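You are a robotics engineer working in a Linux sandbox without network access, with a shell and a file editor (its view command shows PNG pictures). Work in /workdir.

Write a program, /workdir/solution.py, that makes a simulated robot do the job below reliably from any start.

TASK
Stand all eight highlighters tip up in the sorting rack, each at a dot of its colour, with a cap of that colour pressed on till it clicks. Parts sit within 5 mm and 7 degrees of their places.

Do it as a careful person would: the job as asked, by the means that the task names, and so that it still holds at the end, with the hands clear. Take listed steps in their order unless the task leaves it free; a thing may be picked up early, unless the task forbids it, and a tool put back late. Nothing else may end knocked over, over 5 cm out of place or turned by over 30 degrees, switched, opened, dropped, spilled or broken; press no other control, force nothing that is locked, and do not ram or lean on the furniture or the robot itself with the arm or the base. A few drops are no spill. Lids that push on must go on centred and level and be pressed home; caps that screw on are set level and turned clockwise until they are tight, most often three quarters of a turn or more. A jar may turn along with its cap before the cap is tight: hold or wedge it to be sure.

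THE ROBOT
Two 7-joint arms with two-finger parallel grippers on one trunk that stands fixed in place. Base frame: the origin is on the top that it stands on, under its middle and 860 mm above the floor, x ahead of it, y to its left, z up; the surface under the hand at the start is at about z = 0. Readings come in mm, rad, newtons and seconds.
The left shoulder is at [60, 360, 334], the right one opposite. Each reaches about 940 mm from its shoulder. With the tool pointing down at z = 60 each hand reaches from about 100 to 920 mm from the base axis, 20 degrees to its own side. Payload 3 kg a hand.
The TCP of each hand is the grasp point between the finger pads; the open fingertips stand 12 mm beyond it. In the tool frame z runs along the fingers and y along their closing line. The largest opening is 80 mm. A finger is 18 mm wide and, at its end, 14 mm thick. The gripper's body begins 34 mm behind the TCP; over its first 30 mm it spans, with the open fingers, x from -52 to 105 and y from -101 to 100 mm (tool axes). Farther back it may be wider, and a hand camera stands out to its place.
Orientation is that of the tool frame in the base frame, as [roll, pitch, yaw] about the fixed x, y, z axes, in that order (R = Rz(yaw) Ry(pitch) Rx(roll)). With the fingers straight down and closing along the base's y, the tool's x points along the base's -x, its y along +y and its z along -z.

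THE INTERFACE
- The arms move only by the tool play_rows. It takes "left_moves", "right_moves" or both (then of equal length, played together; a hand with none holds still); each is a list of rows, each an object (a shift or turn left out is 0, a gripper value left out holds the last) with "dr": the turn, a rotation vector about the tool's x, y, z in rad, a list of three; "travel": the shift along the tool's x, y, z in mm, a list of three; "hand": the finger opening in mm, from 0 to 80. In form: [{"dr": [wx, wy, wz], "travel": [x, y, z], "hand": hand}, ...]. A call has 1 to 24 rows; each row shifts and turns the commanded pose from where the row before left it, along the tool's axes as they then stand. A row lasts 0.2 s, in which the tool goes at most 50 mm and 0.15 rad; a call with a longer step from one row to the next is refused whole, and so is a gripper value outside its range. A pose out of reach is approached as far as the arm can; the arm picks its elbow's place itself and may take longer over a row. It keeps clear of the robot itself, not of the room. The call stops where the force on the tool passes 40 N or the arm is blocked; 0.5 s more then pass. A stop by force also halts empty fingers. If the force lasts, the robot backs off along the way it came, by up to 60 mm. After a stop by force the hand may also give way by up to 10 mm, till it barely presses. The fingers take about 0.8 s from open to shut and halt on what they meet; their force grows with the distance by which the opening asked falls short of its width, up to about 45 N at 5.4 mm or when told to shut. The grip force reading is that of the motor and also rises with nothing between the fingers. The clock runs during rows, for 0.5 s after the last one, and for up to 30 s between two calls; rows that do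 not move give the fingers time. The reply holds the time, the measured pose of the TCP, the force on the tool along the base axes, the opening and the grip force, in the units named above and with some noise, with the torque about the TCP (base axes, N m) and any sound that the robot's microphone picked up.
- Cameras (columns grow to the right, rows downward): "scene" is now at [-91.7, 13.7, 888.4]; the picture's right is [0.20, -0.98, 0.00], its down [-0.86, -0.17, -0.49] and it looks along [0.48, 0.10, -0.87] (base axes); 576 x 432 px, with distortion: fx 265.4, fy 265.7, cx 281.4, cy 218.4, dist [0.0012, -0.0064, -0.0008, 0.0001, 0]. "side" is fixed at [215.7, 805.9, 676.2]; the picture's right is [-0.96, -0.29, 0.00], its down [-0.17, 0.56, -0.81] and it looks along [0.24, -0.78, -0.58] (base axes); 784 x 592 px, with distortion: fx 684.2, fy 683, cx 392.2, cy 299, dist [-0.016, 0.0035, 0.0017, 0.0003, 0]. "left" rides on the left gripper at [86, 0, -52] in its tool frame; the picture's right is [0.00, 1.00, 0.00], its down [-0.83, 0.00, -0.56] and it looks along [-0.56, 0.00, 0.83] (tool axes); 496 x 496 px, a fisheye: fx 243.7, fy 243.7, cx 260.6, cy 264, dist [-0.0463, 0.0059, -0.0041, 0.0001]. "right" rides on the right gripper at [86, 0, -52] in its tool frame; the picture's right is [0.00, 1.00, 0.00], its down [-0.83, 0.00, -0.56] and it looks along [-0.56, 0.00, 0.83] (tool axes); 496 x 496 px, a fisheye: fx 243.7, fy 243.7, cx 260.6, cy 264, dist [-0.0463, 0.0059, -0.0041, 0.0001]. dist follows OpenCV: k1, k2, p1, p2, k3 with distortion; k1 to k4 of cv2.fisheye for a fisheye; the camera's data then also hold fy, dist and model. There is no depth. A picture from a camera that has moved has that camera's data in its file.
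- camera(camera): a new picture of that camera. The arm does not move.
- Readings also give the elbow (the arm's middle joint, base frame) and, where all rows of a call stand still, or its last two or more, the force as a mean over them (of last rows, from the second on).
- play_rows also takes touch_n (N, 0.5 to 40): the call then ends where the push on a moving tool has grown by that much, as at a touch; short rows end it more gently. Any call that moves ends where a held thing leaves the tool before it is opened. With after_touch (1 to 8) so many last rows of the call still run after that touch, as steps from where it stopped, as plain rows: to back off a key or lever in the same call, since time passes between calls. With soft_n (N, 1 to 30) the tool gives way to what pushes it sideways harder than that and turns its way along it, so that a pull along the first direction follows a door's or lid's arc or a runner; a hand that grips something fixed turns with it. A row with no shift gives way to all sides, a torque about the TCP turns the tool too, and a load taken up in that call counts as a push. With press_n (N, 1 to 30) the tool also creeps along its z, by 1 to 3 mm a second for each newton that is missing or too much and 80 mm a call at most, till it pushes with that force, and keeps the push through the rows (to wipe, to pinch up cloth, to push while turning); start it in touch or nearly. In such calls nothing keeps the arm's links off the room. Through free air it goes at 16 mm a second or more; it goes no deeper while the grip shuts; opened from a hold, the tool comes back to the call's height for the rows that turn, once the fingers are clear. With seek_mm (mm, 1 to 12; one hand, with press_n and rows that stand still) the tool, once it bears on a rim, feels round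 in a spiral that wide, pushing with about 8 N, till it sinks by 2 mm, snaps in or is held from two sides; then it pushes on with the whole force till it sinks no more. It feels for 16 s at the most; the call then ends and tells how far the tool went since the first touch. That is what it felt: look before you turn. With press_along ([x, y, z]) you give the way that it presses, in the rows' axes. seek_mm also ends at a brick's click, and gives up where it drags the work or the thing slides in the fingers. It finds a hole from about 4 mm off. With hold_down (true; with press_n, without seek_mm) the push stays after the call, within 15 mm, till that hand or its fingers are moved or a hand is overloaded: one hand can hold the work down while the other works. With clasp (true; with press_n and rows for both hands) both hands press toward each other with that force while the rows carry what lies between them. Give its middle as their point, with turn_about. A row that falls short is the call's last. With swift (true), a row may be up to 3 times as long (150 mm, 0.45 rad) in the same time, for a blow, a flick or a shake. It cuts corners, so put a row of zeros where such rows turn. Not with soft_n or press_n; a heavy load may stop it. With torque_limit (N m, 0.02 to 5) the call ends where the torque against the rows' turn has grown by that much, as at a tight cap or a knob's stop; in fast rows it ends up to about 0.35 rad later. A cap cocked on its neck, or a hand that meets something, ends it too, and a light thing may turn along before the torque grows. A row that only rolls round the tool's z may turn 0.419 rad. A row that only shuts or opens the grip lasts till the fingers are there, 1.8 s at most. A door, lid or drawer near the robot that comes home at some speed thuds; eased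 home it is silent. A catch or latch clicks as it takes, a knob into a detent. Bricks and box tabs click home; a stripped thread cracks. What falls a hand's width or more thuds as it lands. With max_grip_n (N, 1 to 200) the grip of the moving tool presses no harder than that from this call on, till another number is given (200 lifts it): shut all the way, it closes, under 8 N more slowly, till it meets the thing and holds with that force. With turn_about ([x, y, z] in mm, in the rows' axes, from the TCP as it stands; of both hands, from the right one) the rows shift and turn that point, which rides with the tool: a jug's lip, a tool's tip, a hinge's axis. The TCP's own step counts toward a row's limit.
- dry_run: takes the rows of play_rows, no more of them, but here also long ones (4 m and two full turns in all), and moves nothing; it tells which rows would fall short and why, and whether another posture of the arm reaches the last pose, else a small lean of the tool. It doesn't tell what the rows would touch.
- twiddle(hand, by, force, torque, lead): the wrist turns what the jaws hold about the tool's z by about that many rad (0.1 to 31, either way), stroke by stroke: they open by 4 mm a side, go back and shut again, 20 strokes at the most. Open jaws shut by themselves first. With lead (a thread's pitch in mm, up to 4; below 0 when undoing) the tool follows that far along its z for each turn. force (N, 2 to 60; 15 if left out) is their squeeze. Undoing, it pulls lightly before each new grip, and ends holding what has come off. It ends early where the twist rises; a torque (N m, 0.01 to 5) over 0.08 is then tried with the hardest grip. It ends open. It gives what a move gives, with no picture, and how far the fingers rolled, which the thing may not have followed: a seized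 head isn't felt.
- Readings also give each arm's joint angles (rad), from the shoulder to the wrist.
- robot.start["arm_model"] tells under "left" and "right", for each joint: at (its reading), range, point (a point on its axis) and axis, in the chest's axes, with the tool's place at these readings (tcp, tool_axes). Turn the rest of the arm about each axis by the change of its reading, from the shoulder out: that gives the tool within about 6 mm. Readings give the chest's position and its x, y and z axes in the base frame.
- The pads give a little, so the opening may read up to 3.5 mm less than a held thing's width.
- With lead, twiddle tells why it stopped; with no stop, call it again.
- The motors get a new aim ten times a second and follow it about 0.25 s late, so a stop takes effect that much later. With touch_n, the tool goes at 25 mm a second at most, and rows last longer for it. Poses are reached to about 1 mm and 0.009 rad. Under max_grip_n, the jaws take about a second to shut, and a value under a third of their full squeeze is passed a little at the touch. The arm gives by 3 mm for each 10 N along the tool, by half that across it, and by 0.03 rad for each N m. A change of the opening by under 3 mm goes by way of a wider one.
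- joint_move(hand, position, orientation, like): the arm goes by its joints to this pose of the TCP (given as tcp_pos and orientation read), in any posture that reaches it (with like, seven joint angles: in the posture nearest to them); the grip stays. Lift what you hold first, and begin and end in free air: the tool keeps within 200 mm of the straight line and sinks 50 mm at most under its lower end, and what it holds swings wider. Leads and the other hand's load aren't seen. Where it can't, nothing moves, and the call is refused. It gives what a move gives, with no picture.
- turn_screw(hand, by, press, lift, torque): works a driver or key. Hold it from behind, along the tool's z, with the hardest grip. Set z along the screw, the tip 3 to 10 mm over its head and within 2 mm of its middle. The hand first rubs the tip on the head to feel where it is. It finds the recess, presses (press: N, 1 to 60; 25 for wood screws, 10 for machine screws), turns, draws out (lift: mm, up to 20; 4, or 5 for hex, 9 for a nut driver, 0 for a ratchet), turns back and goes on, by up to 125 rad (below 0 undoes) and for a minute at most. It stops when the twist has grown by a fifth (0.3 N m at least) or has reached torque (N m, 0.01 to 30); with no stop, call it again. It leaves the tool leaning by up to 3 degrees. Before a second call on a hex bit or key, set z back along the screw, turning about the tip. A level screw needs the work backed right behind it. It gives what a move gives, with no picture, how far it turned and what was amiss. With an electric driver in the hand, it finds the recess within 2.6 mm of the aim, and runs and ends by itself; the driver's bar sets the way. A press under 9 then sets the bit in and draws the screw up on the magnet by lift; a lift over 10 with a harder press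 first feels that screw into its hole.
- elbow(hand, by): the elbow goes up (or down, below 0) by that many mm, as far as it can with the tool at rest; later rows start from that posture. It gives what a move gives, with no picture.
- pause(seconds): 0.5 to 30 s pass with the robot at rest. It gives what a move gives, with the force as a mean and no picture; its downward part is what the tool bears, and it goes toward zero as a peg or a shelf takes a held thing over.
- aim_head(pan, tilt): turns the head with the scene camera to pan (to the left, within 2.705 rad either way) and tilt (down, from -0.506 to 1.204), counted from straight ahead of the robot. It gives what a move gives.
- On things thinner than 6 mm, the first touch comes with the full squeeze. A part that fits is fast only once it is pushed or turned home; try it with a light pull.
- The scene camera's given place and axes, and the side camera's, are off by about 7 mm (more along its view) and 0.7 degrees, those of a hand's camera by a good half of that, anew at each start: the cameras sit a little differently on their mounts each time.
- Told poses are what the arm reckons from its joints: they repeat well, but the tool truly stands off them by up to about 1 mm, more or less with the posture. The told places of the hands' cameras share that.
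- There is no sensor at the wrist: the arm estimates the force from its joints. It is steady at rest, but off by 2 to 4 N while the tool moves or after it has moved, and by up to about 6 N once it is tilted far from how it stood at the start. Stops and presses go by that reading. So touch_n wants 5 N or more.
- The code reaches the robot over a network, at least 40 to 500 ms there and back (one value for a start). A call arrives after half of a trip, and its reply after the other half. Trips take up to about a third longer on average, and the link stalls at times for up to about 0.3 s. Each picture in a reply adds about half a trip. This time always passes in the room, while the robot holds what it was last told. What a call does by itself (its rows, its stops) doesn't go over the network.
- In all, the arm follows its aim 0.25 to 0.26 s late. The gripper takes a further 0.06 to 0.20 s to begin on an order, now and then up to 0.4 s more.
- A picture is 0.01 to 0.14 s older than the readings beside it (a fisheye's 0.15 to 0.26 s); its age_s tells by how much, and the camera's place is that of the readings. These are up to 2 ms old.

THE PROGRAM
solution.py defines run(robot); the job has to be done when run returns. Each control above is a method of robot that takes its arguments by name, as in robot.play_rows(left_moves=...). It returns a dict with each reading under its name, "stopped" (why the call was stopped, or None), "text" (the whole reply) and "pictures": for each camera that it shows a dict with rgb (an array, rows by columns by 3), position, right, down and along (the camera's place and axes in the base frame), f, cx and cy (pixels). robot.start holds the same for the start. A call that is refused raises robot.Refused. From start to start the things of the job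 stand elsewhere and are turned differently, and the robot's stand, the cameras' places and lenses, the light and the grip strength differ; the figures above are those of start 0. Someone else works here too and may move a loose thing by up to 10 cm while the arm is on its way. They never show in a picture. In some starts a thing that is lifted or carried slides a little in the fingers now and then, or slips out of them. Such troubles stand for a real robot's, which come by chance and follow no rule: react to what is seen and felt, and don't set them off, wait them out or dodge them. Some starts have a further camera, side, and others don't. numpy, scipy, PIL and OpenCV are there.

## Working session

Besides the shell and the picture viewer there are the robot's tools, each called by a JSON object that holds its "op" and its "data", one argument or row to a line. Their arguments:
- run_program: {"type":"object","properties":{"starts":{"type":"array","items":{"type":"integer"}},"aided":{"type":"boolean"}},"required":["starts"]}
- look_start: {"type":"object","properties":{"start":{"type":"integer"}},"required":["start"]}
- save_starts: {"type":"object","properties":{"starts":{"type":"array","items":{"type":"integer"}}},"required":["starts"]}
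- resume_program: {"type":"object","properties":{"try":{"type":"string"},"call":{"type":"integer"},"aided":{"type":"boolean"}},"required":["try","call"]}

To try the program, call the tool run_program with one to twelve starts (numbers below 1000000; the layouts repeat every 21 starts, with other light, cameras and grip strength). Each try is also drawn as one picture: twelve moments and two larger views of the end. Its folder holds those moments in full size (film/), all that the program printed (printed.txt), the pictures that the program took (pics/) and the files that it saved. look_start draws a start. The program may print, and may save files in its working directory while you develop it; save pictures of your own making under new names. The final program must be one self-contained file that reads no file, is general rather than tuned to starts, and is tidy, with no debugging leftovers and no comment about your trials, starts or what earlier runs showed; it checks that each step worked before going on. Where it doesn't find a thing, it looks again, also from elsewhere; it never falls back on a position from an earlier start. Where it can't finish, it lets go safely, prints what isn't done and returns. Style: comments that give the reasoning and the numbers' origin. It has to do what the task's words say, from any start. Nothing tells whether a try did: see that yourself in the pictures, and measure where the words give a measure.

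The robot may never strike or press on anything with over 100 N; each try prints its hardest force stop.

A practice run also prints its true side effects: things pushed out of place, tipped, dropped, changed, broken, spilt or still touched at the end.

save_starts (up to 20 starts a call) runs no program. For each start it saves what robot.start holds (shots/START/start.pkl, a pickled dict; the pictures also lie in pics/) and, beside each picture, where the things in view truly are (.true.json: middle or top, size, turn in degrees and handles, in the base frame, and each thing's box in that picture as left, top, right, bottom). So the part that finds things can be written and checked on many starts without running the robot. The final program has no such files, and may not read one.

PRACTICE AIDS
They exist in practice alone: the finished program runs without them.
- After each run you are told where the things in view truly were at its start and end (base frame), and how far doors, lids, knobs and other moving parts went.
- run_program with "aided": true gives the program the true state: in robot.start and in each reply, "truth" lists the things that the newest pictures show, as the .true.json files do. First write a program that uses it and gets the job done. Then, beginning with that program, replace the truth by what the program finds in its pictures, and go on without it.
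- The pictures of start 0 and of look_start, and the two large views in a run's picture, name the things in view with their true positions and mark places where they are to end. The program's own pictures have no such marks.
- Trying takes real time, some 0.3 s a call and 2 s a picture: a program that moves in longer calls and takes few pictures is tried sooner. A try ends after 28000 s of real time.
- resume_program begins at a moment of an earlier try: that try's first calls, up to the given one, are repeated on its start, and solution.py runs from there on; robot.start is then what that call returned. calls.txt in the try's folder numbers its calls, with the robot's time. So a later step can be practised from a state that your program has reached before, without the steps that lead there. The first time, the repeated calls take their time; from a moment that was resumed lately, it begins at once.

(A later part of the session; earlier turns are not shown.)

```bash
cd /workdir && ls && cat build.sh && wc -l src/*.py dev/*.py && cat src/a_base.py src/b_view.py src/c_parts.py
```

```text
build.sh
dev
pics
runs
shots
solution.py
src
src_v1
start0
view
#!/bin/bash
# usage: build.sh            -> final ; build.sh debug [LAST] [RESUME tuple]
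cd /workdir; cat src/*.py > solution.py
if [ "$1" = debug ]; then cat dev/z_debug.py >> solution.py; echo "LAST = ${2:-8}" >> solution.py; echo "RESUME = ${3:-None}" >> solution.py; fi
python -c "import ast;ast.parse(open('/workdir/solution.py').read())" && wc -l solution.py
   110 src/a_base.py
    89 src/b_view.py
   209 src/c_parts.py
   118 src/d_rack.py
   194 src/e_arm.py
   224 src/f_plan.py
   619 src/g_job.py
    53 dev/ba0.py
    13 dev/calls.py
     5 dev/common.py
    20 dev/events.py
    62 dev/kin.py
    15 dev/mont.py
    26 dev/mont2.py
    37 dev/replay.py
    12 dev/show.py
    51 dev/study.py
    26 dev/t1.py
    19 dev/t10.py
    13 dev/t11.py
     9 dev/t12.py
    27 dev/t13.py
    13 dev/t14.py
    10 dev/t15.py
    30 dev/t16.py
    13 dev/t17.py
    20 dev/t18.py
     9 dev/t19.py
    17 dev/t2.py
    18 dev/t20.py
    19 dev/t21.py
    27 dev/t22.py
    17 dev/t23.py
    22 dev/t24.py
    16 dev/t25.py
    11 dev/t26.py
    22 dev/t3.py
    37 dev/t4.py
    28 dev/t5.py
    20 dev/t6.py
    15 dev/t7.py
    23 dev/t8.py
    30 dev/t9.py
   114 dev/xlib.py
   122 dev/z_debug.py
  2604 total
"""Stand eight highlighters tip up in the sorting rack and click a cap onto each.

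A part is gripped across its body from above, its top toward the hand's camera. A quarter turn of the
hand then stands it upright, with the camera looking down along it at the rack. The hand comes in along
the row of holes, so the rack is filled from its far end, pen and cap in turn: what already stands is
then always beyond the fingertips.

Lengths are in mm, angles in rad, and places in the base frame unless a comment says otherwise.
"""
from dataclasses import dataclass, replace
from itertools import combinations, islice, product
from typing import NamedTuple

import cv2
import numpy as np
from scipy.optimize import least_squares
from scipy.spatial.transform import Rotation

UP = np.array([0.0, 0.0, 1.0])
COLOURS = ("red", "yellow", "green", "purple")

# The rack, as measured with the hand's camera and by touch: a block with one row of holes and a
# coloured dot on either side of each hole. Its half size takes in the foot that stands out around it.
HOLES = 8
PITCH = 34.0
DOT_OFFSET = 20.5
DOT_RADIUS = 7.5
RACK_TOP = 44.0
HOLE_FLOOR = 8.0
CAP_SEAT = 104.0  # the level of a cap's mouth once it has clicked onto a standing pen
RACK_HALF = np.array([143.0, 36.0])

# The hand's camera in the tool's frame, from the robot's description; columns: right, down, along.
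CAMERA_PLACE = np.array([86.0, 0.0, -52.0])
CAMERA_AXES = np.array([[0.0, -0.8275, -0.5615], [1.0, 0.0, 0.0], [0.0, -0.5615, 0.8275]])
FIELD = 1.06  # the fisheye's circle ends a little beyond this angle from its axis


# ---------------------------------------------------------------------------------------------- geometry

def unit(v):
    v = np.asarray(v, float)
    return v / np.linalg.norm(v, axis=-1, keepdims=True)


def heading(angle):
    return np.array([np.cos(angle), np.sin(angle), 0.0])


def spin(vector):
    return Rotation.from_rotvec(vector).as_matrix()


def frame(z, x):
    """The axes whose z is given and whose x is as near to the given one as it can be."""
    z = unit(z)
    x = unit(x - z * (np.asarray(x) @ z))
    return np.stack([x, np.cross(z, x), z], axis=1)


def apply(R, v):
    """Matrices times vectors, for stacks of either."""
    return np.einsum("...ij,...j->...i", R, v)


def angle_about(axis, a, b):
    return np.arctan2(np.cross(a, b) @ axis, (a * b).sum(-1) - (a @ axis) * (b @ axis))


def segment_distance(points, a, b):
    along = np.clip((points - a) @ (b - a) / ((b - a) @ (b - a)), 0, 1)
    return np.linalg.norm(points - a - along[..., None] * (b - a), axis=-1)


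def half_widths(points):
    """Of a flat patch of points, the narrow and the wide one; for a disc both are its radius."""
    return 2 * np.sqrt(np.abs(np.linalg.eigvalsh(np.cov(points[:, :2].T))))


def through_box(eye, points, corner, opposite):
    """Whether the lines of sight from the eye to the points pass through an axis-aligned box."""
    sight = points - eye + 1e-9
    a, b = (np.asarray(corner) - eye) / sight, (np.asarray(opposite) - eye) / sight
    return np.maximum(np.minimum(a, b).max(-1), 0) < np.minimum(np.maximum(a, b).min(-1), 1)


@dataclass(frozen=True, eq=False)
class Pose:
    p: np.ndarray
    R: np.ndarray

    def out(self, points):
        """From this frame to the one that it is given in."""
        return np.asarray(points, float) @ self.R.T + self.p

    def into(self, points):
        return (np.asarray(points, float) - self.p) @ self.R

    def shifted(self, by):
        return Pose(self.p + by, self.R)

    def inverse(self):
        return Pose(-self.R.T @ self.p, self.R.T)

    def __matmul__(self, other):
        return Pose(self.out(other.p), self.R @ other.R)

    def distance(self, other):
        """In mm; a turn counts by how far it moves the hand's corners, 100 mm out."""
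        return np.linalg.norm(self.p - other.p) + 100 * Rotation.from_matrix(self.R.T @ other.R).magnitude()


# ------------------------------------------------------------------------------------------------ vision

class View:
    """A picture from a hand's fisheye camera, with the parts' colours picked out."""

    def __init__(self, picture, tool, mount, gap):
        self.tool, self.camera, self.gap = tool, tool @ mount, gap
        self.focal = np.array([picture["f"], picture.get("fy", picture["f"])])
        self.centre = np.array([picture["cx"], picture["cy"]])
        self.dist = picture["dist"]
        self.rgb = cv2.GaussianBlur(np.asarray(picture["rgb"], np.float32), (0, 0), 0.6)
        red, green, blue = np.moveaxis(self.rgb, 2, 0)
        self.light = red + green + blue

        # Wood, white, grey and black, in light or shadow, all lie in one plane of colour space. The
        # distance from that plane (the tint) is positive for red and purple, negative for yellow and
        # green, and a highlight does not change it. The plane is fitted anew for each colour cast.
        pixels = self.rgb[::6, ::6].reshape(-1, 3)
        pixels = pixels[(pixels.sum(1) > 120) & (pixels.max(1) < 245)]
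        weights = np.array([0.55, 0.45])
        for tolerance in (0.06, 0.03, 0.02):
            plain = pixels[np.abs(pixels[:, ::2] @ weights - pixels[:, 1]) < tolerance * pixels[:, 1]]
            if len(plain) > 200:
                weights = np.linalg.lstsq(plain[:, ::2], plain[:, 1], rcond=None)[0]
        self.tint = (weights[0] * red + weights[1] * blue - green).astype(np.float32)

        # The limits lie at about 0.4 of each colour's own share of tint, clear of the rack's brown (0.04).
        share = self.tint / (self.light + 40)
        greens = (share < -0.10) & (green > 1.25 * red)
        green_fringe = cv2.dilate(greens.astype(np.uint8), np.ones((5, 5), np.uint8)) > 0
        masks = {"red": (share > 0.095) & (red > 1.25 * blue),
                 "yellow": (share < -0.045) & (green > 1.25 * blue) & ~green_fringe,
                 "green": greens,
                 "purple": (share > 0.055) & (blue > red)}
        self.masks = {colour: mask.astype(np.float32) for colour, mask in masks.items()}

    def pixels(self, points):
        x, y, z = np.moveaxis(self.camera.into(points), -1, 0)
        r = np.hypot(x, y) + 1e-9
        angle = np.arctan2(r, z)
        scale = angle * np.polyval(np.r_[self.dist[::-1], 1], np.minimum(angle, 1.3) ** 2) / r
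        return np.stack([x * scale, y * scale], -1) * self.focal + self.centre

    def on_level(self, pixels, z):
        """Where the rays through the pixels meet the level z; far off for those that miss it."""
        flat = (pixels - self.centre) / self.focal
        r = np.linalg.norm(flat, axis=-1, keepdims=True) + 1e-9
        angle = r
        for _ in range(5):
            angle = r / np.polyval(np.r_[self.dist[::-1], 1], np.minimum(angle, 1.3) ** 2)
        rays = np.concatenate([flat / r * np.sin(angle), np.cos(angle)], -1) @ self.camera.R.T
        return self.camera.p + rays * (z - self.camera.p[2]) / np.minimum(rays[..., 2:], -1e-3)

    def sample(self, image, pixels):
        return cv2.remap(image, pixels.astype(np.float32), None, cv2.INTER_LINEAR)

    def tint_of(self, colour, pixels):
        """How much of the colour there is at the pixels: the tint, but for the other colour of its sign."""
        sign, other = {"red": (1, "purple"), "purple": (1, "red"),
                       "yellow": (-1, "green"), "green": (-1, "yellow")}[colour]
        return np.maximum(sign * self.sample(self.tint, pixels), 0) * (1 - self.sample(self.masks[other], pixels))

    def shows(self, points):
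        """Which of the points lie in the lens's circle and are not behind the fingers or the hand."""
        seen = unit(self.camera.into(points))[..., 2] > np.cos(FIELD)
        seen &= ((self.pixels(points) > 3) & (self.pixels(points) < np.array(self.tint.shape[::-1]) - 4)).all(-1)
        eye, points = self.tool.into(self.camera.p), self.tool.into(points)
        boxes = [((-30, -104, -90), (24, 104, -32))]
        for side in (1, -1):
            boxes += [((-10, side * (self.gap / 2 + 0.5), -11), (10, side * (self.gap / 2 + 16), 13)),
                      ((-12, side * (self.gap / 2 + 3), -34), (12, side * (self.gap / 2 + 29), -7))]
        for corner, opposite in boxes:
            seen &= ~through_box(eye, points, corner, opposite)
        return seen

    def mm_per_pixel(self, point):
        return float(np.linalg.norm(point - self.camera.p) / self.focal[0])

    def blobs(self, colour, least):
        """The pixels of each patch of a colour; the closing joins what a black ring or lettering parts."""
        mask = cv2.morphologyEx(self.masks[colour].astype(np.uint8), cv2.MORPH_CLOSE, np.ones((3, 3), np.uint8))
        count, labels, stats, _ = cv2.connectedComponentsWithStats(mask)
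        for i in range(1, count):
            left, top, width, height, area = stats[i]
            if area >= least:
                rows, columns = np.nonzero(labels[top:top + height, left:left + width] == i)
                yield np.stack([columns + left, rows + top], 1).astype(float)


class Shape:
    """A kind of part as a body of revolution about x, from its foot (a pen's tail, a cap's mouth) up."""

    def __init__(self, name, profile, unsure):
        self.name, self.profile, self.unsure = name, profile, unsure
        self.length, self.radius = np.max(profile, axis=0)
        around = np.linspace(0, 2 * np.pi, 36, endpoint=False)
        self.skin = np.array([(s, r * np.cos(a), r * np.sin(a)) for s, r in profile for a in around])

    def sure(self, heights):
        return np.all([(heights < low) | (heights > high) for low, high in self.unsure], axis=0)


# Profiles (height, radius) read off close pictures. Unsure are the stretches where the colour's edge is
# not the convex outline: the step at the pen's shoulder, its chisel nib, and the cap's black ring.
PEN = Shape("pen", [(0, 4.8), (0.7, 5.4), (2, 5.7), (30, 6.3), (60, 6.65), (96.5, 6.85), (104, 5.8), (110, 5.2),
                    (116, 4.2), (120, 3.3), (123.5, 2.4), (129, 1.2)], unsure=[(96.6, 105), (123, 130)])
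CAP = Shape("cap", [(0, 7.6), (0.5, 7.8), (15, 7.85), (28, 7.75), (36, 7.5), (43, 7.1), (46, 6.7), (47.4, 6.0),
                    (48, 4.8)], unsure=[(41.5, 46)])
CAPPED = Shape("capped pen", PEN.profile[:5] + [(CAP_SEAT - HOLE_FLOOR + s, r) for s, r in CAP.profile],
               unsure=[(137.5, 142)])
NIB = HOLE_FLOOR + PEN.length  # the level of a standing pen's tip
RING = 44.0  # the height of the ring on a cap
COARSEST = 1.6  # mm per pixel; in coarser pictures the two ends of a part look alike
ON_TABLE = (10, 5, 0.01, 1e-4, 0.2)  # how a lying part may be off its guess, see fit()


@dataclass(frozen=True, eq=False)
class Part:
    shape: Shape
    colour: str
    pose: Pose
    grain: float = 0.0  # mm per pixel of the picture that it was measured in

    def at(self, height):
        return self.pose.p + np.multiply.outer(height, self.axis)

    @property
    def axis(self):
        return self.pose.R[:, 0]

    @property
    def middle(self):
        return self.at(self.shape.length / 2)

    @property
    def kind(self):
        return self.shape, self.colour

    def distance(self, points):
        """From the part's axis."""
        return segment_distance(points, self.at(0), self.at(self.shape.length))

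    def same(self, other):
        """Whether both may be the one part: the middles of two cannot lie closer than a part is thick."""
        return self.kind == other.kind and np.linalg.norm(self.middle - other.middle) < 13

    def carried(self, by):
        return replace(self, pose=by @ self.pose)

    def __str__(self):
        return f"{self.colour} {self.shape.name}"


class Fit(NamedTuple):
    part: Part
    share: float  # of its visible outline, the share that lies on an edge
    length: float  # that outline's, in pixels


def lying(shape, colour, middle, direction):
    """A part on the table. The pen's barrel thickens toward its shoulder, which lifts that end."""
    slope, foot_level = (0.011, 5.9) if shape is PEN else (0.0, shape.radius)
    axis = unit(unit(direction * [1, 1, 0]) + slope * UP)
    foot = (middle - axis * shape.length / 2) * [1, 1, 0] + foot_level * UP
    return Part(shape, colour, Pose(foot, frame(UP - axis * axis[2], axis)))


def outline(view, part):
    """Points of the part's outline in its own frame, their pixels, outward normals and spacing."""
    skin = part.shape.skin
    rays = view.camera.into(part.pose.out(skin))
    rays = rays @ frame(rays.mean(0), np.array([1.0, 0.0, 0.0]))
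    hull = cv2.convexHull((1000 * rays[:, :2] / rays[:, 2:]).astype(np.float32), returnPoints=False)[:, 0]
    loop = skin[np.r_[hull, hull[0]]]
    way = np.r_[0, np.cumsum(np.linalg.norm(np.diff(view.pixels(part.pose.out(loop)), axis=0), axis=1))]
    points = np.stack([np.interp(np.linspace(0, way[-1], 140, endpoint=False), way, c) for c in loop.T], 1)
    pixels = view.pixels(part.pose.out(points))
    normals = unit(np.roll(pixels, -1, 0) - np.roll(pixels, 1, 0) + 1e-9) @ [[0, -1], [1, 0]]
    return points, pixels, normals, way[-1] / len(points)


def edge_offsets(view, colour, pixels, normals, reach):
    """How far along each normal the nearest place is where the colour ends; nan where there is none."""
    steps = np.arange(-reach - 2.5, reach + 2.6, 0.5)
    tint = view.tint_of(colour, pixels[:, None] + steps[:, None] * normals[:, None])
    means = (tint[:, :-3] + tint[:, 1:-2] + tint[:, 2:-1] + tint[:, 3:]) / 4
    inner, outer = means[:, :-5], means[:, 5:]
    fall = inner - outer
    before, here, after = fall[:, :-2], fall[:, 1:-1], fall[:, 2:]
    # The grain of the tint is about 1.5 grey levels.
    edge = (here >= before) & (here > after) & (here > 4.5) & (outer < 0.6 * inner)[:, 1:-1]
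    offsets = np.where(edge, steps[5:-5] + 0.25 * (after - before) / (2 * here - before - after + 1e-6), np.inf)
    nearest = offsets[np.arange(len(offsets)), np.abs(offsets).argmin(1)]
    return np.where(np.isfinite(nearest), nearest, np.nan)


def fit(view, part, spread, pivot, hidden=None):
    """Move a part till its outline lies on the edges of its colour.

    spread says how far it may be from the guess: along its own x, y, z and about y and z at the height
    pivot.
    """
    spread, pivot = np.array(spread, float), np.array([pivot, 0.0, 0.0])

    def moved(change):
        R = spin(np.r_[0, change[3:]])
        return replace(part, pose=part.pose @ Pose(pivot + change[:3] - R @ pivot, R))

    change = np.zeros(5)
    for reach in (12, 8, 5, 3, 3, 3):
        now = moved(change * spread)
        points, pixels, normals, step = outline(view, now)
        seen = view.shows(now.pose.out(points)) & now.shape.sure(points[:, 0])
        if hidden is not None:
            seen &= ~hidden(now.pose.out(points))
        offsets = edge_offsets(view, part.colour, pixels, normals, reach)
        use = seen & np.isfinite(offsets)
        if use.sum() < 20:
            return Fit(part, 0.0, 0.0)
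        slopes = np.stack([((view.pixels(moved((change + nudge) * spread).pose.out(points)) - pixels) * normals).sum(1)
                           for nudge in 0.01 * np.eye(5)], 1)[use] / 0.01
        # Neighbouring edges err alike, so each counts as if it were off by a pixel; outliers count less.
        weighted = slopes.T / (1 + (offsets[use] / (reach / 3)) ** 2)
        change += np.linalg.solve(weighted @ slopes + np.eye(5), weighted @ offsets[use] - change)
    return Fit(moved(change * spread), np.sum(np.abs(offsets[use]) < 1.0) / seen.sum(), step * seen.sum())


def in_fingers(view, held):
    """The best fit of a held part, given in the tool's frame. It may have slid along itself or swung between
    the pads. A short outline may fit by chance, so fits are rated by the length that lies on edges."""
    pivot = float(np.clip(-held.pose.p @ held.axis, 0, held.shape.length))
    # The camera looks nearly along a cap, and so tells less of a slide along it than the grip does.
    spread = (4 if held.shape is PEN else 1.5, 2, 2, 0.08, 0.012)
    rated = []
    for slid, swung in product((0, -7, 7, -15, 15, -28, 28), (0, -0.2, 0.2, -0.45, 0.45, -0.75, 0.75)):
        if -5 < pivot - slid < held.shape.length + 5:
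            R = spin([0, swung, 0])
            guess = view.tool @ held.pose @ Pose([pivot, 0, 0] - R @ [pivot - slid, 0, 0], R)
            found = fit(view, replace(held, pose=guess), spread, pivot - slid)
            unlikely = 4 * np.sqrt(abs(slid)) + 20 * np.sqrt(abs(swung))
            rated.append(((found.share - 0.3) * found.length - unlikely, found))
    return max(rated, key=lambda pair: pair[0])[1]


def ring_darkness(view, cap):
    """By what share the colour dips where the cap's ring should be, on the side toward the camera."""
    eye = cap.pose.into(view.camera.p)
    around = np.arctan2(eye[2], eye[1]) + np.linspace(-0.7, 0.7, 7)
    heights = np.array([RING - 10, RING - 7, RING - 1, RING, RING + 1])
    points = np.stack(np.broadcast_arrays(heights[:, None], 7.1 * np.cos(around), 7.1 * np.sin(around)), -1)
    tint = view.tint_of(cap.colour, view.pixels(cap.pose.out(points))).mean(1)
    return 1 - tint[2:].min() / (tint[:2].mean() + 1e-6)


def patches(view, colour, hidden, known):
    """The patches of a colour as points on the table, but for what is hidden or belongs to a known part."""
    for blob in view.blobs(colour, 25):
        points = view.on_level(blob, 7.0)
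        keep = ~hidden(points)
        for part in known:
            if part.colour == colour:
                keep &= part.distance(points) > part.shape.radius + 1.5 * view.mm_per_pixel(part.middle) ** 2
        if keep.sum() >= 25:
            yield points[keep]


def lying_parts(view, hidden, known=()):
    """The pens and caps that the view shows whole, lying on the table, other than the known ones."""
    found = []
    for colour in COLOURS:
        def covered(points):
            return np.any([hidden(points)] + [part.distance(points) < part.shape.radius + 2
                                              for part in known if part.colour == colour], axis=0)

        for points in patches(view, colour, hidden, known):
            grain = view.mm_per_pixel(points.mean(0))
            direction = np.linalg.eigh(np.cov(points.T))[1][:, 2]
            along = (points - points.mean(0)) @ direction
            middle = points.mean(0) + direction * (along.min() + along.max()) / 2
            shape = PEN if np.ptp(along) > (PEN.length + CAP.length) / 2 else CAP
            if grain > COARSEST or not 0.7 < np.ptp(along) / shape.length < 1.5:
                continue
            tries = []
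            for sign in (1, -1):
                guess = lying(shape, colour, middle, sign * direction)
                part, share, _ = fit(view, guess, ON_TABLE, shape.length / 2, covered)
                tries.append((share + (ring_darkness(view, part) if shape is CAP else 0), share, part))
            _, share, part = max(tries, key=lambda t: t[0])
            if share > 0.7 and in_full_view(view, part, hidden):
                found.append(replace(part, grain=grain))
    return found


def in_full_view(view, part, hidden):
    points = part.at(np.linspace(-3, part.shape.length + 3, 12))
    return view.mm_per_pixel(part.middle) < COARSEST and view.shows(points).all() and not hidden(points).any()
```

```bash
cd /workdir && cat src/d_rack.py src/e_arm.py
```

```text
def dots_in(view):
    """The colour, place and pixel of each patch that has the size and roundness of a dot on the rack's top."""
    found = []
    rim = (DOT_RADIUS + 1.5) * np.array([heading(a) for a in np.arange(0, 6.2, np.pi / 4)])
    for colour in COLOURS:
        for blob in view.blobs(colour, 15):
            points = view.on_level(blob, RACK_TOP)
            place = points.mean(0)
            narrow, wide = half_widths(points)
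            sized = abs(narrow + wide - 2 * DOT_RADIUS) < 2 + view.mm_per_pixel(place)
            if sized and wide < 1.25 * narrow and view.shows(place + rim).all():
                found.append((colour, place, blob.mean(0)))
    return found


def holes_in(view):
    """The colours and places, in their order, of the longest row of holes whose two dots the view shows."""
    pairs = [(a[0], (a[1] + b[1]) / 2, unit(np.cross(UP, a[1] - b[1]))) for a, b in combinations(dots_in(view), 2)
             if a[0] == b[0] and abs(np.linalg.norm(a[1] - b[1]) - 2 * DOT_OFFSET) < 3.5]
    rows = [sorted((pair for pair in pairs if np.linalg.norm(np.cross(pair[1] - middle, along)) < PITCH / 2),
                   key=lambda pair: pair[1] @ along) for _, middle, along in pairs]
    row = max(rows, key=len, default=[])
    return tuple(pair[0] for pair in row), np.array([pair[1] for pair in row])


@dataclass(frozen=True, eq=False)
class Rack:
    """The frame lies in the middle of the top, with x toward hole 0, the one that is filled first."""
    pose: Pose
    colours: tuple

    @staticmethod
    def find(view):
        """The rack, if the view shows the pair of dots of each of its holes."""
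        colours, holes = holes_in(view)
        if len(holes) != HOLES or np.any(np.abs(np.linalg.norm(np.diff(holes, axis=0), axis=1) - PITCH) > 4):
            return None
        return Rack(Pose(holes.mean(0), frame(UP, holes[0] - holes[-1])), colours)

    @property
    def along(self):
        return self.pose.R[:, 0]

    def hole(self, index, aside=0.0):
        return self.pose.out([((HOLES - 1) / 2 - index) * PITCH, aside, 0])

    def moved(self, x, y, turned=0.0):
        return replace(self, pose=Pose(self.pose.p + [x, y, 0], spin(turned * UP) @ self.pose.R))

    def reversed(self):
        return replace(self.moved(0, 0, np.pi), colours=self.colours[::-1])

    def dots(self):
        return np.array([self.hole(i, side * DOT_OFFSET) for i in range(HOLES) for side in (1, -1)])

    def balls(self):
        """The block as two layers of points, close enough that no finger fits between them."""
        grid = np.meshgrid(*(np.linspace(-half, half, int(half / 6)) for half in RACK_HALF), [0, 8 - RACK_TOP])
        points = self.pose.out(np.stack(grid, -1).reshape(-1, 3))
        return np.c_[points, np.full(len(points), 0.5)]

    def match(self, view):
        """Which of the rack's dots the view shows near their places, and at which pixels."""
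        dots, numbers, pixels = self.dots(), [], []
        for colour, place, pixel in dots_in(view):
            number = np.linalg.norm(dots - place, axis=1).argmin()
            if self.colours[number // 2] == colour and np.linalg.norm(dots[number] - place) < 14:
                numbers.append(number)
                pixels.append(pixel)
        return np.array(numbers, int), np.array(pixels).reshape(-1, 2)

    def followed(self, view):
        """The rack where the view has it: the same one, unless more of its dots fit at another place."""
        seen = dots_in(view)
        if len(seen) < 5:
            return self
        dots, places = self.dots(), np.array([place for _, place, _ in seen])
        alike = np.array([[colour == self.colours[i // 2] for i in range(len(dots))] for colour, _, _ in seen])
        best, most = self, max(len(self.match(view)[0]) + 1, 4)
        # Two seen dots and two of the rack's that are as far apart fix a place; the farthest are the surest.
        for (a, i), (b, j) in sorted(combinations(np.argwhere(alike), 2), key=lambda two: -abs(two[0][1] - two[1][1])):
            there, here = places[b] - places[a], dots[j] - dots[i]
            if i != j and abs(np.linalg.norm(there) - np.linalg.norm(here)) < 4:
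                rack = self.moved(0, 0, angle_about(UP, here, there))
                rack = rack.moved(*(places[a] - rack.dots()[i])[:2])
                count = np.sum(alike & (np.linalg.norm(places[:, None] - rack.dots(), axis=-1) < 5))
                if count > most:
                    best, most = rack, count
        return best

    def content(self, view, hole):
        """How many parts the view shows in a hole (0, the pen, or the pen and its cap), and how they stand."""
        foot = Pose(self.hole(hole) * [1, 1, 0] + HOLE_FLOOR * UP, frame(-self.along, UP))
        top = foot.out([(CAPPED.length - 1, y, z) for y, z in product((-2.5, 0, 2.5), repeat=2)])
        capped = view.sample(view.masks[self.colours[hole]], view.pixels(top)[None]).mean() > 0.5
        guess = Part(CAPPED if capped else PEN, self.colours[hole], foot)
        part, share, _ = fit(view, guess, (1, 1, 1, 0.02, 0.02), 0, lambda points: points[..., 2] < RACK_TOP + 4)
        # Things behind an empty hole give up to a third of an outline; a clip may hide nearly half of one.
        if share < 0.45 or np.linalg.norm(part.middle - guess.middle) > 6:
            return 0, None
        return 1 + int(capped), part


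def calibrated(rack, mount, views):
    """The rack's place and the camera's true seat on the hand that best explain the dots in all views."""
    matches = [rack.match(view) for view in views]

    def errors(x):
        dots, seat = rack.moved(*x[:3]).dots(), mount @ Pose(x[3:6], spin(x[6:]))
        off = [view.pixels((view.camera @ (view.tool @ seat).inverse()).out(dots[numbers])) - pixels
               for view, (numbers, pixels) in zip(views, matches)]
        # The camera sits within about 4 mm and 0.008 rad of its told place; a dot is found to 0.3 pixels.
        return np.r_[np.concatenate(off).ravel() / 0.3, x[3:6] / 4, x[6:] / 0.008]

    best = least_squares(errors, np.zeros(9), loss="soft_l1", x_scale="jac")
    return rack.moved(*best.x[:3]), mount @ Pose(best.x[3:6], spin(best.x[6:]))


# -------------------------------------------------------------------------------------------------- arms

class Trouble(Exception):
    """A step did not work out; the message says what was seen or felt."""


class Refusal(Trouble):
    """The robot refused a call and did not move."""


class DeadEnd(Trouble):
    """Trying again would change nothing."""


def turn(axis, angles):
    """Rotation matrices about one unit axis, for an array of angles."""
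    K = np.cross(np.eye(3), axis)
    angles = np.asarray(angles, float)[..., None, None]
    return np.eye(3) + np.sin(angles) * K + (1 - np.cos(angles)) * (K @ K)


def two_turns(first, second, a, b, sign):
    """The angles with turn(first) turn(second) a = b, for axes at right angles; nan where there are none."""
    p, q = b @ first, a @ second
    rest = sign * np.sqrt((a * a).sum(-1) - p * p - q * q)
    between = p[..., None] * first + q[..., None] * second + rest[..., None] * np.cross(first, second)
    return angle_about(first, between, b), angle_about(second, a, between)


class Kinematics:
    """An arm's joints, and its links as rows of balls (x, y, z, radius). All methods take many postures."""

    def __init__(self, start, name):
        model = start["arm_model"][name]
        chest = Pose(np.array(start["chest position"], float), np.array(start["chest axes"], float).T)
        self.told = np.array(model["at"])
        self.low, self.high = np.array(model["range"]).T
        self.axes, self.points = unit(np.array(model["axis"]) @ chest.R.T), chest.out(model["point"])
        self.told_tool = chest @ Pose(np.array(model["tcp"]), np.array(model["tool_axes"]).T)

        # The links' sizes are read off the pictures. The forearm reaches the wrist from one side.
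        _, shoulder, upper, elbow, wrist, _, flange = self.points
        fingers, forearm = self.told_tool.R[:, 2], self.axes[4] * np.sign(self.axes[4] @ (wrist - elbow))
        balls = [(0, shoulder + side * out * self.axes[1] - down * UP, 62)
                 for side in (1, -1) for out, down in ((70, 0), (30, 90))]
        balls += [(2, shoulder + share * (upper - shoulder), 62) for share in (0.25, 0.45, 0.65, 0.85)]
        balls += [(2, elbow + side * 55 * self.axes[3], 60) for side in (1, -1)]
        balls += [(4, wrist - back * forearm + aside * self.axes[5], radius) for back, aside, radius in
                  ((330, 0, 60), (270, 0, 60), (210, 15, 62), (150, 65, 42), (80, 80, 42), (0, 80, 52), (0, 0, 52))]
        balls += [(5, flange - back * fingers, 50) for back in (135, 85, 35)]
        balls += [(5, (wrist + flange - 130 * fingers) / 2, 52)]
        self.carrier, self.centres, self.radii = (np.array(column) for column in zip(*balls))
        self.foot = np.array([[*shoulder[:2], z, radius] for z, radius in
                              ((0, 85), (40, 76), (80, 70), (120, 65), (160, 62), (200, 62))])

    def forward(self, q):
        """The tool's places and axes, and the links' balls."""
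        R, t = np.tile(np.eye(3), (len(q), 1, 1)), np.zeros((len(q), 3))
        balls = np.zeros((len(q), len(self.radii), 4))
        balls[..., 3] = self.radii
        for i, (axis, point) in enumerate(zip(self.axes, self.points)):
            step = turn(axis, q[:, i] - self.told[i])
            t, R = t + apply(R, point - step @ point), R @ step
            balls[:, self.carrier == i, :3] = self.centres[self.carrier == i] @ R.swapaxes(1, 2) + t[:, None]
        return R @ self.told_tool.p + t, R @ self.told_tool.R, balls

    @np.errstate(invalid="ignore")
    def postures(self, pose):
        """Joint angles that put the tool at the pose, for a fan of angles of the last joint.

        With that angle chosen the wrist's place is known. Its distance from the shoulder gives the
        elbow's angle, the shoulder's direction as seen from the wrist gives joints 5 and 6, and the
        three joints of the shoulder make up the rest of the turn.
        """
        axes, (shoulder, elbow, wrist) = self.axes, self.points[[1, 3, 4]]
        d7 = np.linspace(self.low[6], self.high[6], 120) - self.told[6]
        whole, back = pose.R @ self.told_tool.R.T, turn(axes[6], -d7)
        wrists = (self.points[6] + back @ (wrist - self.points[6]) - self.told_tool.p) @ whole.T + pose.p
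        whole = whole @ back
        fore, upper = wrist - elbow, shoulder - elbow
        cosine = (fore @ fore + upper @ upper - ((wrists - shoulder) ** 2).sum(1)) / 2
        d4 = angle_about(axes[3], fore, upper) - np.arccos(cosine / np.linalg.norm(fore) / np.linalg.norm(upper))
        bend = turn(axes[3], d4)
        before = elbow + apply(bend.swapaxes(1, 2), upper) - wrist
        after = apply(whole.swapaxes(1, 2), shoulder - wrists)
        found = []
        for wrist_sign in (1, -1):
            d5, d6 = two_turns(axes[4], axes[5], after, before, wrist_sign)
            rest = whole @ (bend @ turn(axes[4], d5) @ turn(axes[5], d6)).swapaxes(1, 2)
            for shoulder_sign in (1, -1):
                d1, d2 = two_turns(axes[0], axes[1], np.tile(axes[2], (len(d7), 1)), rest @ axes[2], shoulder_sign)
                last = (turn(axes[0], d1) @ turn(axes[1], d2)).swapaxes(1, 2) @ rest
                found.append(np.stack([d1, d2, angle_about(axes[2], axes[1], last @ axes[1]), d4, d5, d6, d7], 1))
        middle = (self.low + self.high) / 2
        q = (np.concatenate(found) + self.told - middle + np.pi) % (2 * np.pi) - np.pi + middle
        return q[((q > self.low) & (q < self.high)).all(1)]


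class Link:
    """The line to the robot. It keeps the latest readings, and whether a click has been heard."""

    def __init__(self, robot):
        self.robot, self.now, self.clicked = robot, robot.start, False

    def call(self, control, **arguments):
        """Returns why the call was stopped, if it was."""
        try:
            self.now = getattr(self.robot, control)(**arguments)
        except self.robot.Refused as refused:
            raise Refusal(f"{control} was refused: {refused}") from refused
        self.clicked |= any(sound in (self.now.get("heard") or "") for sound in ("snap", "click"))
        return self.now["stopped"]


class Arm(Kinematics):
    """An arm's readings and its plain moves."""

    def __init__(self, link, name):
        super().__init__(link.now, name)
        self.link, self.name = link, name
        self.mount = Pose(CAMERA_PLACE, frame(CAMERA_AXES[:, 2], CAMERA_AXES[:, 0]))
        self.rest = None  # the posture in which it waits while the other arm works
        self.barred = []  # poses that it has failed to reach, and that are not to be planned again

    @property
    def tool(self):
        R = Rotation.from_euler("xyz", self.link.now[f"{self.name}_orientation"]).as_matrix()
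        return Pose(np.array(self.link.now[f"{self.name}_tcp_pos"], float), R)

    @property
    def joints(self):
        return np.array(self.link.now[f"{self.name}_joint angles"], float)

    @property
    def gap(self):
        return self.link.now[f"{self.name}_finger_gap"]

    def tool_at(self, q):
        p, R, _ = self.forward(q[None])
        return Pose(p[0], R[0])

    def look(self):
        # A fisheye's picture is up to 0.26 s old, so the arm has to have stood still for that long.
        self.link.call("pause", seconds=0.5)
        picture = self.link.robot.camera(camera=self.name)["pictures"][self.name]
        return View(picture, self.tool, self.mount, self.gap)

    def play(self, rows, **options):
        return self.link.call("play_rows", **{f"{self.name}_moves": rows}, **options)

    def set_gap(self, gap):
        if abs(gap - self.gap) > 1:
            self.play([{"hand": float(gap)}, {}])

    def press_down(self, force, **options):
        self.play([{}] * 6, press_n=force, press_along=(-UP @ self.tool.R).tolist(), **options)

    def slide(self, *legs, **options):
        """Go straight from pose to pose; each leg is a pose and the mm per row. Returns why it stopped, if it did."""
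        rows, at = [], self.tool
        for goal, step in legs:
            turned = Rotation.from_matrix(at.R.T @ goal.R).as_rotvec()
            count = int(max(np.linalg.norm(goal.p - at.p) / step, np.linalg.norm(turned) / 0.1)) + 1
            rows += [{"dr": (turned / count).tolist(),
                      "travel": ((goal.p - at.p) @ at.R @ spin(turned * i / count) / count).tolist()}
                     for i in range(count)]
            at = goal
        for first in range(0, len(rows), 24):
            stopped = self.play(rows[first:first + 24], **options)
            if stopped:
                return stopped
        return None

    def glide(self, *goals):
        """Go straight through free air. Rows count from the commanded pose, which a press leaves some mm
        off the true one; a second, short move makes up for that."""
        stopped = self.slide(*((goal, 25) for goal in goals))
        if not stopped and self.tool.distance(goals[-1]) > 4:
            stopped = self.slide((goals[-1], 25))
        self.expect(stopped, goals[-1])

    def swing(self, q):
        """Go to a posture by the joints."""
        goal = self.tool_at(q)
        self.expect(self.link.call("joint_move", hand=self.name, position=goal.p.tolist(), like=q.tolist(),
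                                   orientation=Rotation.from_matrix(goal.R).as_euler("xyz").tolist()), goal)

    def expect(self, stopped, goal):
        if stopped or self.tool.distance(goal) > 6:
            if not stopped or "force" in stopped:
                self.barred.append(goal)
            raise Trouble(stopped or f"the {self.name} hand fell short of its aim")
```

```bash
cd /workdir && cat src/f_plan.py
```

```text
# ---------------------------------------------------------------------------------------------- planning

TALLEST = 280.0  # a spray bottle, the tallest kind of thing on the bench
# The elbow is straight at 0.47 rad; with the sixth joint under 0 the hand is folded back onto the forearm.
LEAST_ANGLES = np.array([-np.inf, -np.inf, -np.inf, 0.65, -np.inf, 0.1, -np.inf])


def hand_boxes(gap, held=None):
    """The hand, and what it holds, as boxes in the tool's frame: from its description and by touch."""
    boxes = [((-20, -102, -46), (20, 102, -34)), ((-33, -102, -103), (33, 102, -45)),
             ((-52, -25, -103), (0, 25, -45)), ((0, -25, -103), (105, 25, -38))]
    for side in (1, -1):
        boxes += [((-9, side * gap / 2, -10), (9, side * (gap / 2 + 14.5), 12.6)),
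                  ((-11, side * gap / 2, -34), (11, side * (gap / 2 + 28), -10))]
    if held is not None:
        skin = held.pose.out(held.shape.skin)
        boxes.append((skin.min(0), skin.max(0)))
    return np.sort(np.array(boxes, float), axis=1)


def lowest(p, R, boxes):
    """For each of the tool's poses, the level of the lowest corner of the boxes."""
    up = R[:, None, 2]
    return p[:, 2] + np.minimum(up * boxes[:, 0], up * boxes[:, 1]).sum(-1).min(-1)


def box_room(p, R, boxes, balls):
    """For each of the tool's poses, the least distance between the boxes and the balls."""
    centres = ((balls[..., :3] - p[:, None]) @ R)[:, :, None]
    outside = np.maximum(np.maximum(boxes[:, 0] - centres, centres - boxes[:, 1]), 0)
    return (np.linalg.norm(outside, axis=-1).min(-1) - balls[..., 3]).min(-1, initial=np.inf)


def ball_room(moving, balls):
    """For each posture, the least distance between its balls and the others."""
    apart = np.linalg.norm(moving[:, :, None, :3] - balls[..., None, :, :3], axis=-1)
    return (apart - moving[:, :, None, 3] - balls[..., None, :, 3]).min((1, 2))


def balls_between(a, b, radius, spacing):
    centres = np.linspace(a, b, int(np.linalg.norm(np.subtract(b, a)) / spacing) + 2)
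    return np.c_[centres, np.full(len(centres), radius)]


def stacked(poses):
    return np.array([pose.p for pose in poses]), np.array([pose.R for pose in poses])


class Planner:
    """Finds postures and ways for one arm.

    Its links have to mind the tall things, its hand the low ones too; both are balls. The work area is
    made of discs (x, y, radius), and outside of it the arm stays above bottles and the like.
    """

    def __init__(self, arm, tall, low, area):
        self.arm, self.tall, self.things, self.area = arm, tall, np.vstack([tall, low]), area

    def area_room(self, p, R, balls):
        hand = np.c_[p - 50 * R[..., 2], np.full(len(p), 110)]
        balls = np.concatenate([balls[:, 10:], hand[:, None]], axis=1)
        inside = (self.area[:, 2] - np.linalg.norm(balls[..., None, :2] - self.area[:, :2], axis=-1)).max(-1)
        return (np.maximum(inside, balls[..., 2] - TALLEST) - balls[..., 3]).min(1)

    def link_room(self, p, R, balls, boxes):
        shoulder, wrist = balls[:, :6], balls[:, -8:]
        return np.min([ball_room(balls, self.tall), ball_room(wrist, self.arm.foot), ball_room(wrist, shoulder),
                       box_room(p, R, boxes, shoulder), self.area_room(p, R, balls),
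                       (balls[..., 2] - balls[..., 3]).min(1) - RACK_TOP,
                       balls[..., 0].min(1) + 160], axis=0)  # nothing is known of the room behind the robot

    def rated_postures(self, pose, boxes):
        """The usable postures for a pose, each with a cost: for little slack in a joint, little room, a low
        elbow and a twisted shoulder."""
        q = self.arm.postures(pose)
        slack = np.minimum(q - self.arm.low, self.arm.high - q).min(1)
        usable = (slack > 0.12) & (q > LEAST_ANGLES).all(1)
        q, slack = q[usable], slack[usable]
        p, R, balls = self.arm.forward(q)
        room = self.link_room(p, R, balls, boxes)
        cost = (3 * np.maximum(0.6 - slack, 0) + np.maximum(50 - room, 0) / 40
                + (660 - balls[:, 8:10, 2].mean(1)) / 250 + 0.1 * np.abs(q[:, [0, 2]]).sum(1))
        return q[room > 10], cost[room > 10]

    def posture(self, poses, boxes):
        """The best posture for the first pose from which the arm can go straight on through the others, and
        its cost, which is infinite if there is none."""
        if any(pose.distance(barred) < 40 for pose in poses for barred in self.arm.barred):
            return None, np.inf
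        p, R = stacked(poses)
        between = np.linspace(p[:-1], p[1:], 4).reshape(-1, 3) if len(p) > 1 else p
        if box_room(between, np.tile(R[0], (len(between), 1, 1)), boxes, self.things).min() <= 0:
            return None, np.inf
        first, cost = self.rated_postures(poses[0], boxes)
        last = first
        for pose in poses[1:]:
            q, further = self.rated_postures(pose, boxes)
            if len(q) == 0 or len(first) == 0:
                return None, np.inf
            change = np.linalg.norm(last[:, None] - q, axis=-1)
            last = q[change.argmin(1)]
            cost = np.where(change.min(1) < 0.9, np.maximum(cost, further[change.argmin(1)]), np.inf)
        if len(first) == 0:
            return None, np.inf
        cost = cost + 0.08 * np.linalg.norm(first - self.arm.joints, axis=1)
        return first[cost.argmin()], cost.min()

    def free(self, a, b, boxes):
        """Whether the joints can turn evenly from one posture to another."""
        p, R, balls = self.arm.forward(np.linspace(a, b, int(np.abs(b - a).max() / 0.05) + 2))
        # joint_move takes this way only if the tool keeps within 200 mm of the line and sinks 50 mm at most.
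        if segment_distance(p, p[0], p[-1] + 1e-6).max() > 180 or p[:, 2].min() < min(p[0, 2], p[-1, 2]) - 40:
            return False
        room = np.min([self.link_room(p, R, balls, boxes), box_room(p, R, boxes, self.things),
                       lowest(p, R, boxes) - 25], axis=0)
        # The way has to keep 25 mm clear, except that it may begin and end closer to things.
        way = np.r_[0, np.cumsum(np.linalg.norm(np.diff(p, axis=0), axis=1))]
        wanted = np.minimum(room[0] + 0.1 * way, room[-1] + 0.1 * (way[-1] - way))
        return bool(np.all(room >= np.minimum(wanted - 3, 25)))

    def routes(self, goal, boxes):
        """Free ways to a posture, as the postures to go through: straight, over a raised point, or by chance."""
        here = self.arm.joints
        if self.free(here, goal, boxes):
            yield [goal]
        for via in self.detours(here, goal):
            p, R, balls = self.arm.forward(via[None])
            room = min(self.link_room(p, R, balls, boxes), box_room(p, R, boxes, self.things), lowest(p, R, boxes) - 25)
            if room > 25 and self.free(here, via, boxes) and self.free(via, goal, boxes):
                yield [via, goal]

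    def detours(self, a, b):
        for rise, share in product((50, 110, 190), (0.5, 0.25, 0.75)):
            between = a + share * (b - a)
            q, cost = self.rated_postures(self.arm.tool_at(between).shifted(rise * UP), hand_boxes(80))
            if len(q):
                yield q[np.argmin(np.linalg.norm(q - between, axis=1) + 0.3 * cost)]
        chance = np.random.default_rng(0)
        for spread in np.linspace(0.15, 0.9, 500):
            via = a + chance.uniform(0.1, 0.9) * (b - a) + chance.normal(0, spread, 7)
            yield np.clip(via, np.maximum(self.arm.low + 0.2, LEAST_ANGLES), self.arm.high - 0.2)


def leaning(ahead, lean):
    """The axes of a hand that points down, with its camera ahead and its body leaning that way."""
    return frame(-np.cos(lean) * UP - np.sin(lean) * ahead, ahead)


@dataclass(frozen=True, eq=False)
class Grip:
    """A way to take a lying part from above."""
    part: Part
    height: float  # where, over the part's foot
    lean: float  # toward the camera's side; at the rack this lifts the hand's body over the rack's top
    gap: float
    backward: bool = False  # the camera is at the part's foot: no use at the rack, but good for moving the part
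    skew: float = 0.0  # the hand is turned by this against the part, which the closing pads then turn along

    @property
    def tool(self):
        ahead = spin(self.skew * UP) @ unit(self.part.axis * [1, 1, 0]) * (-1 if self.backward else 1)
        R, point = leaning(ahead, self.lean), self.part.at(self.height)
        level = 0.8 + 12.6 * np.cos(self.lean) + 9 * abs(np.sin(self.lean))  # the fingertips just clear the table
        return Pose(point - R[:, 2] * (level - point[2]) / np.cos(self.lean), R)

    @property
    def hover(self):
        """From here the camera sees the whole part over the fingers."""
        return self.tool.shifted(100 * UP)

    def held(self, tool):
        """The part in the tool's frame, once the pads have shut at this pose and pushed it into their middle."""
        point = tool.into(self.part.at(self.height)) * [1, 0, 1]
        axis = unit(spin(self.skew * UP) @ self.part.axis @ tool.R * [1, 0, 1])
        up = np.cross(axis, [0, -np.sign(axis[0]), 0])
        return replace(self.part, pose=Pose(point - self.height * axis, frame(up, axis)))


def grips_on(part, for_rack):
    """The grips worth trying, each with what it is worse by than the plainest."""
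    if for_rack:
        # The pads are 18 mm wide: on a pen they end just under its shoulder, as high as they can.
        heights = (85,) if part.shape is PEN else (26, 18)
        leans, ways, skews = (0.17, 0.08, 0.3), (False,), (0.0,)
    else:
        # Leaning takes the hand's body away from an arm's foot; beyond 0.42 rad the camera nears the table.
        heights = (64, 85, 42, 103, 20) if part.shape is PEN else (24, 12, 36, 5, 42)
        leans, ways, skews = (0.0, 0.3, -0.3, 0.42), (False, True), (0.0, 0.5, -0.5, 0.9, -0.9)
    # The fingers pass with 5 mm or, where it is tight, 2.5 mm to spare; a cap's clip stands out by 4 mm.
    width = 2 * part.shape.radius + (0 if part.shape is PEN else 8)
    grips = []
    for height, lean, spare, backward, skew in product(heights, leans, (5.0, 2.5), ways, skews):
        gap = (width + 18 * abs(np.sin(skew))) / np.cos(skew) + 2 * spare
        worse = 0.15 * (heights.index(height) + leans.index(lean) + (spare < 5)) + 1.3 * abs(skew)
        grips.append((Grip(part, height, lean, gap, backward, skew), worse))
    return grips


@dataclass(frozen=True, eq=False)
class Approach:
    """A way to bring a held part upright to a hole: the hand points along ahead and first waits to one side."""
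    held: Part
    hole: np.ndarray
    ahead: np.ndarray
    side: int
    seat: float  # the level to which the foot is brought

    def tool(self, level, aside=0.0):
        """The tool's pose that has the part's foot over the hole at this level."""
        foot = self.hole * [1, 1, 0] + level * UP + aside
        return Pose(foot, frame(-self.ahead, UP)) @ self.held.pose.inverse()

    @property
    def entry(self):
        """The level at which the part's foot clears the rack or the nib, even if it has slid a little."""
        return 14 + (RACK_TOP if self.held.shape is PEN else NIB)

    @property
    def wait(self):
        """From here the camera sees the hole past the held part and over the fingers, and the part against
        the bare table."""
        return self.tool(self.entry + 8, 90 * self.side * np.cross(UP, self.ahead) - 125 * self.ahead)
```

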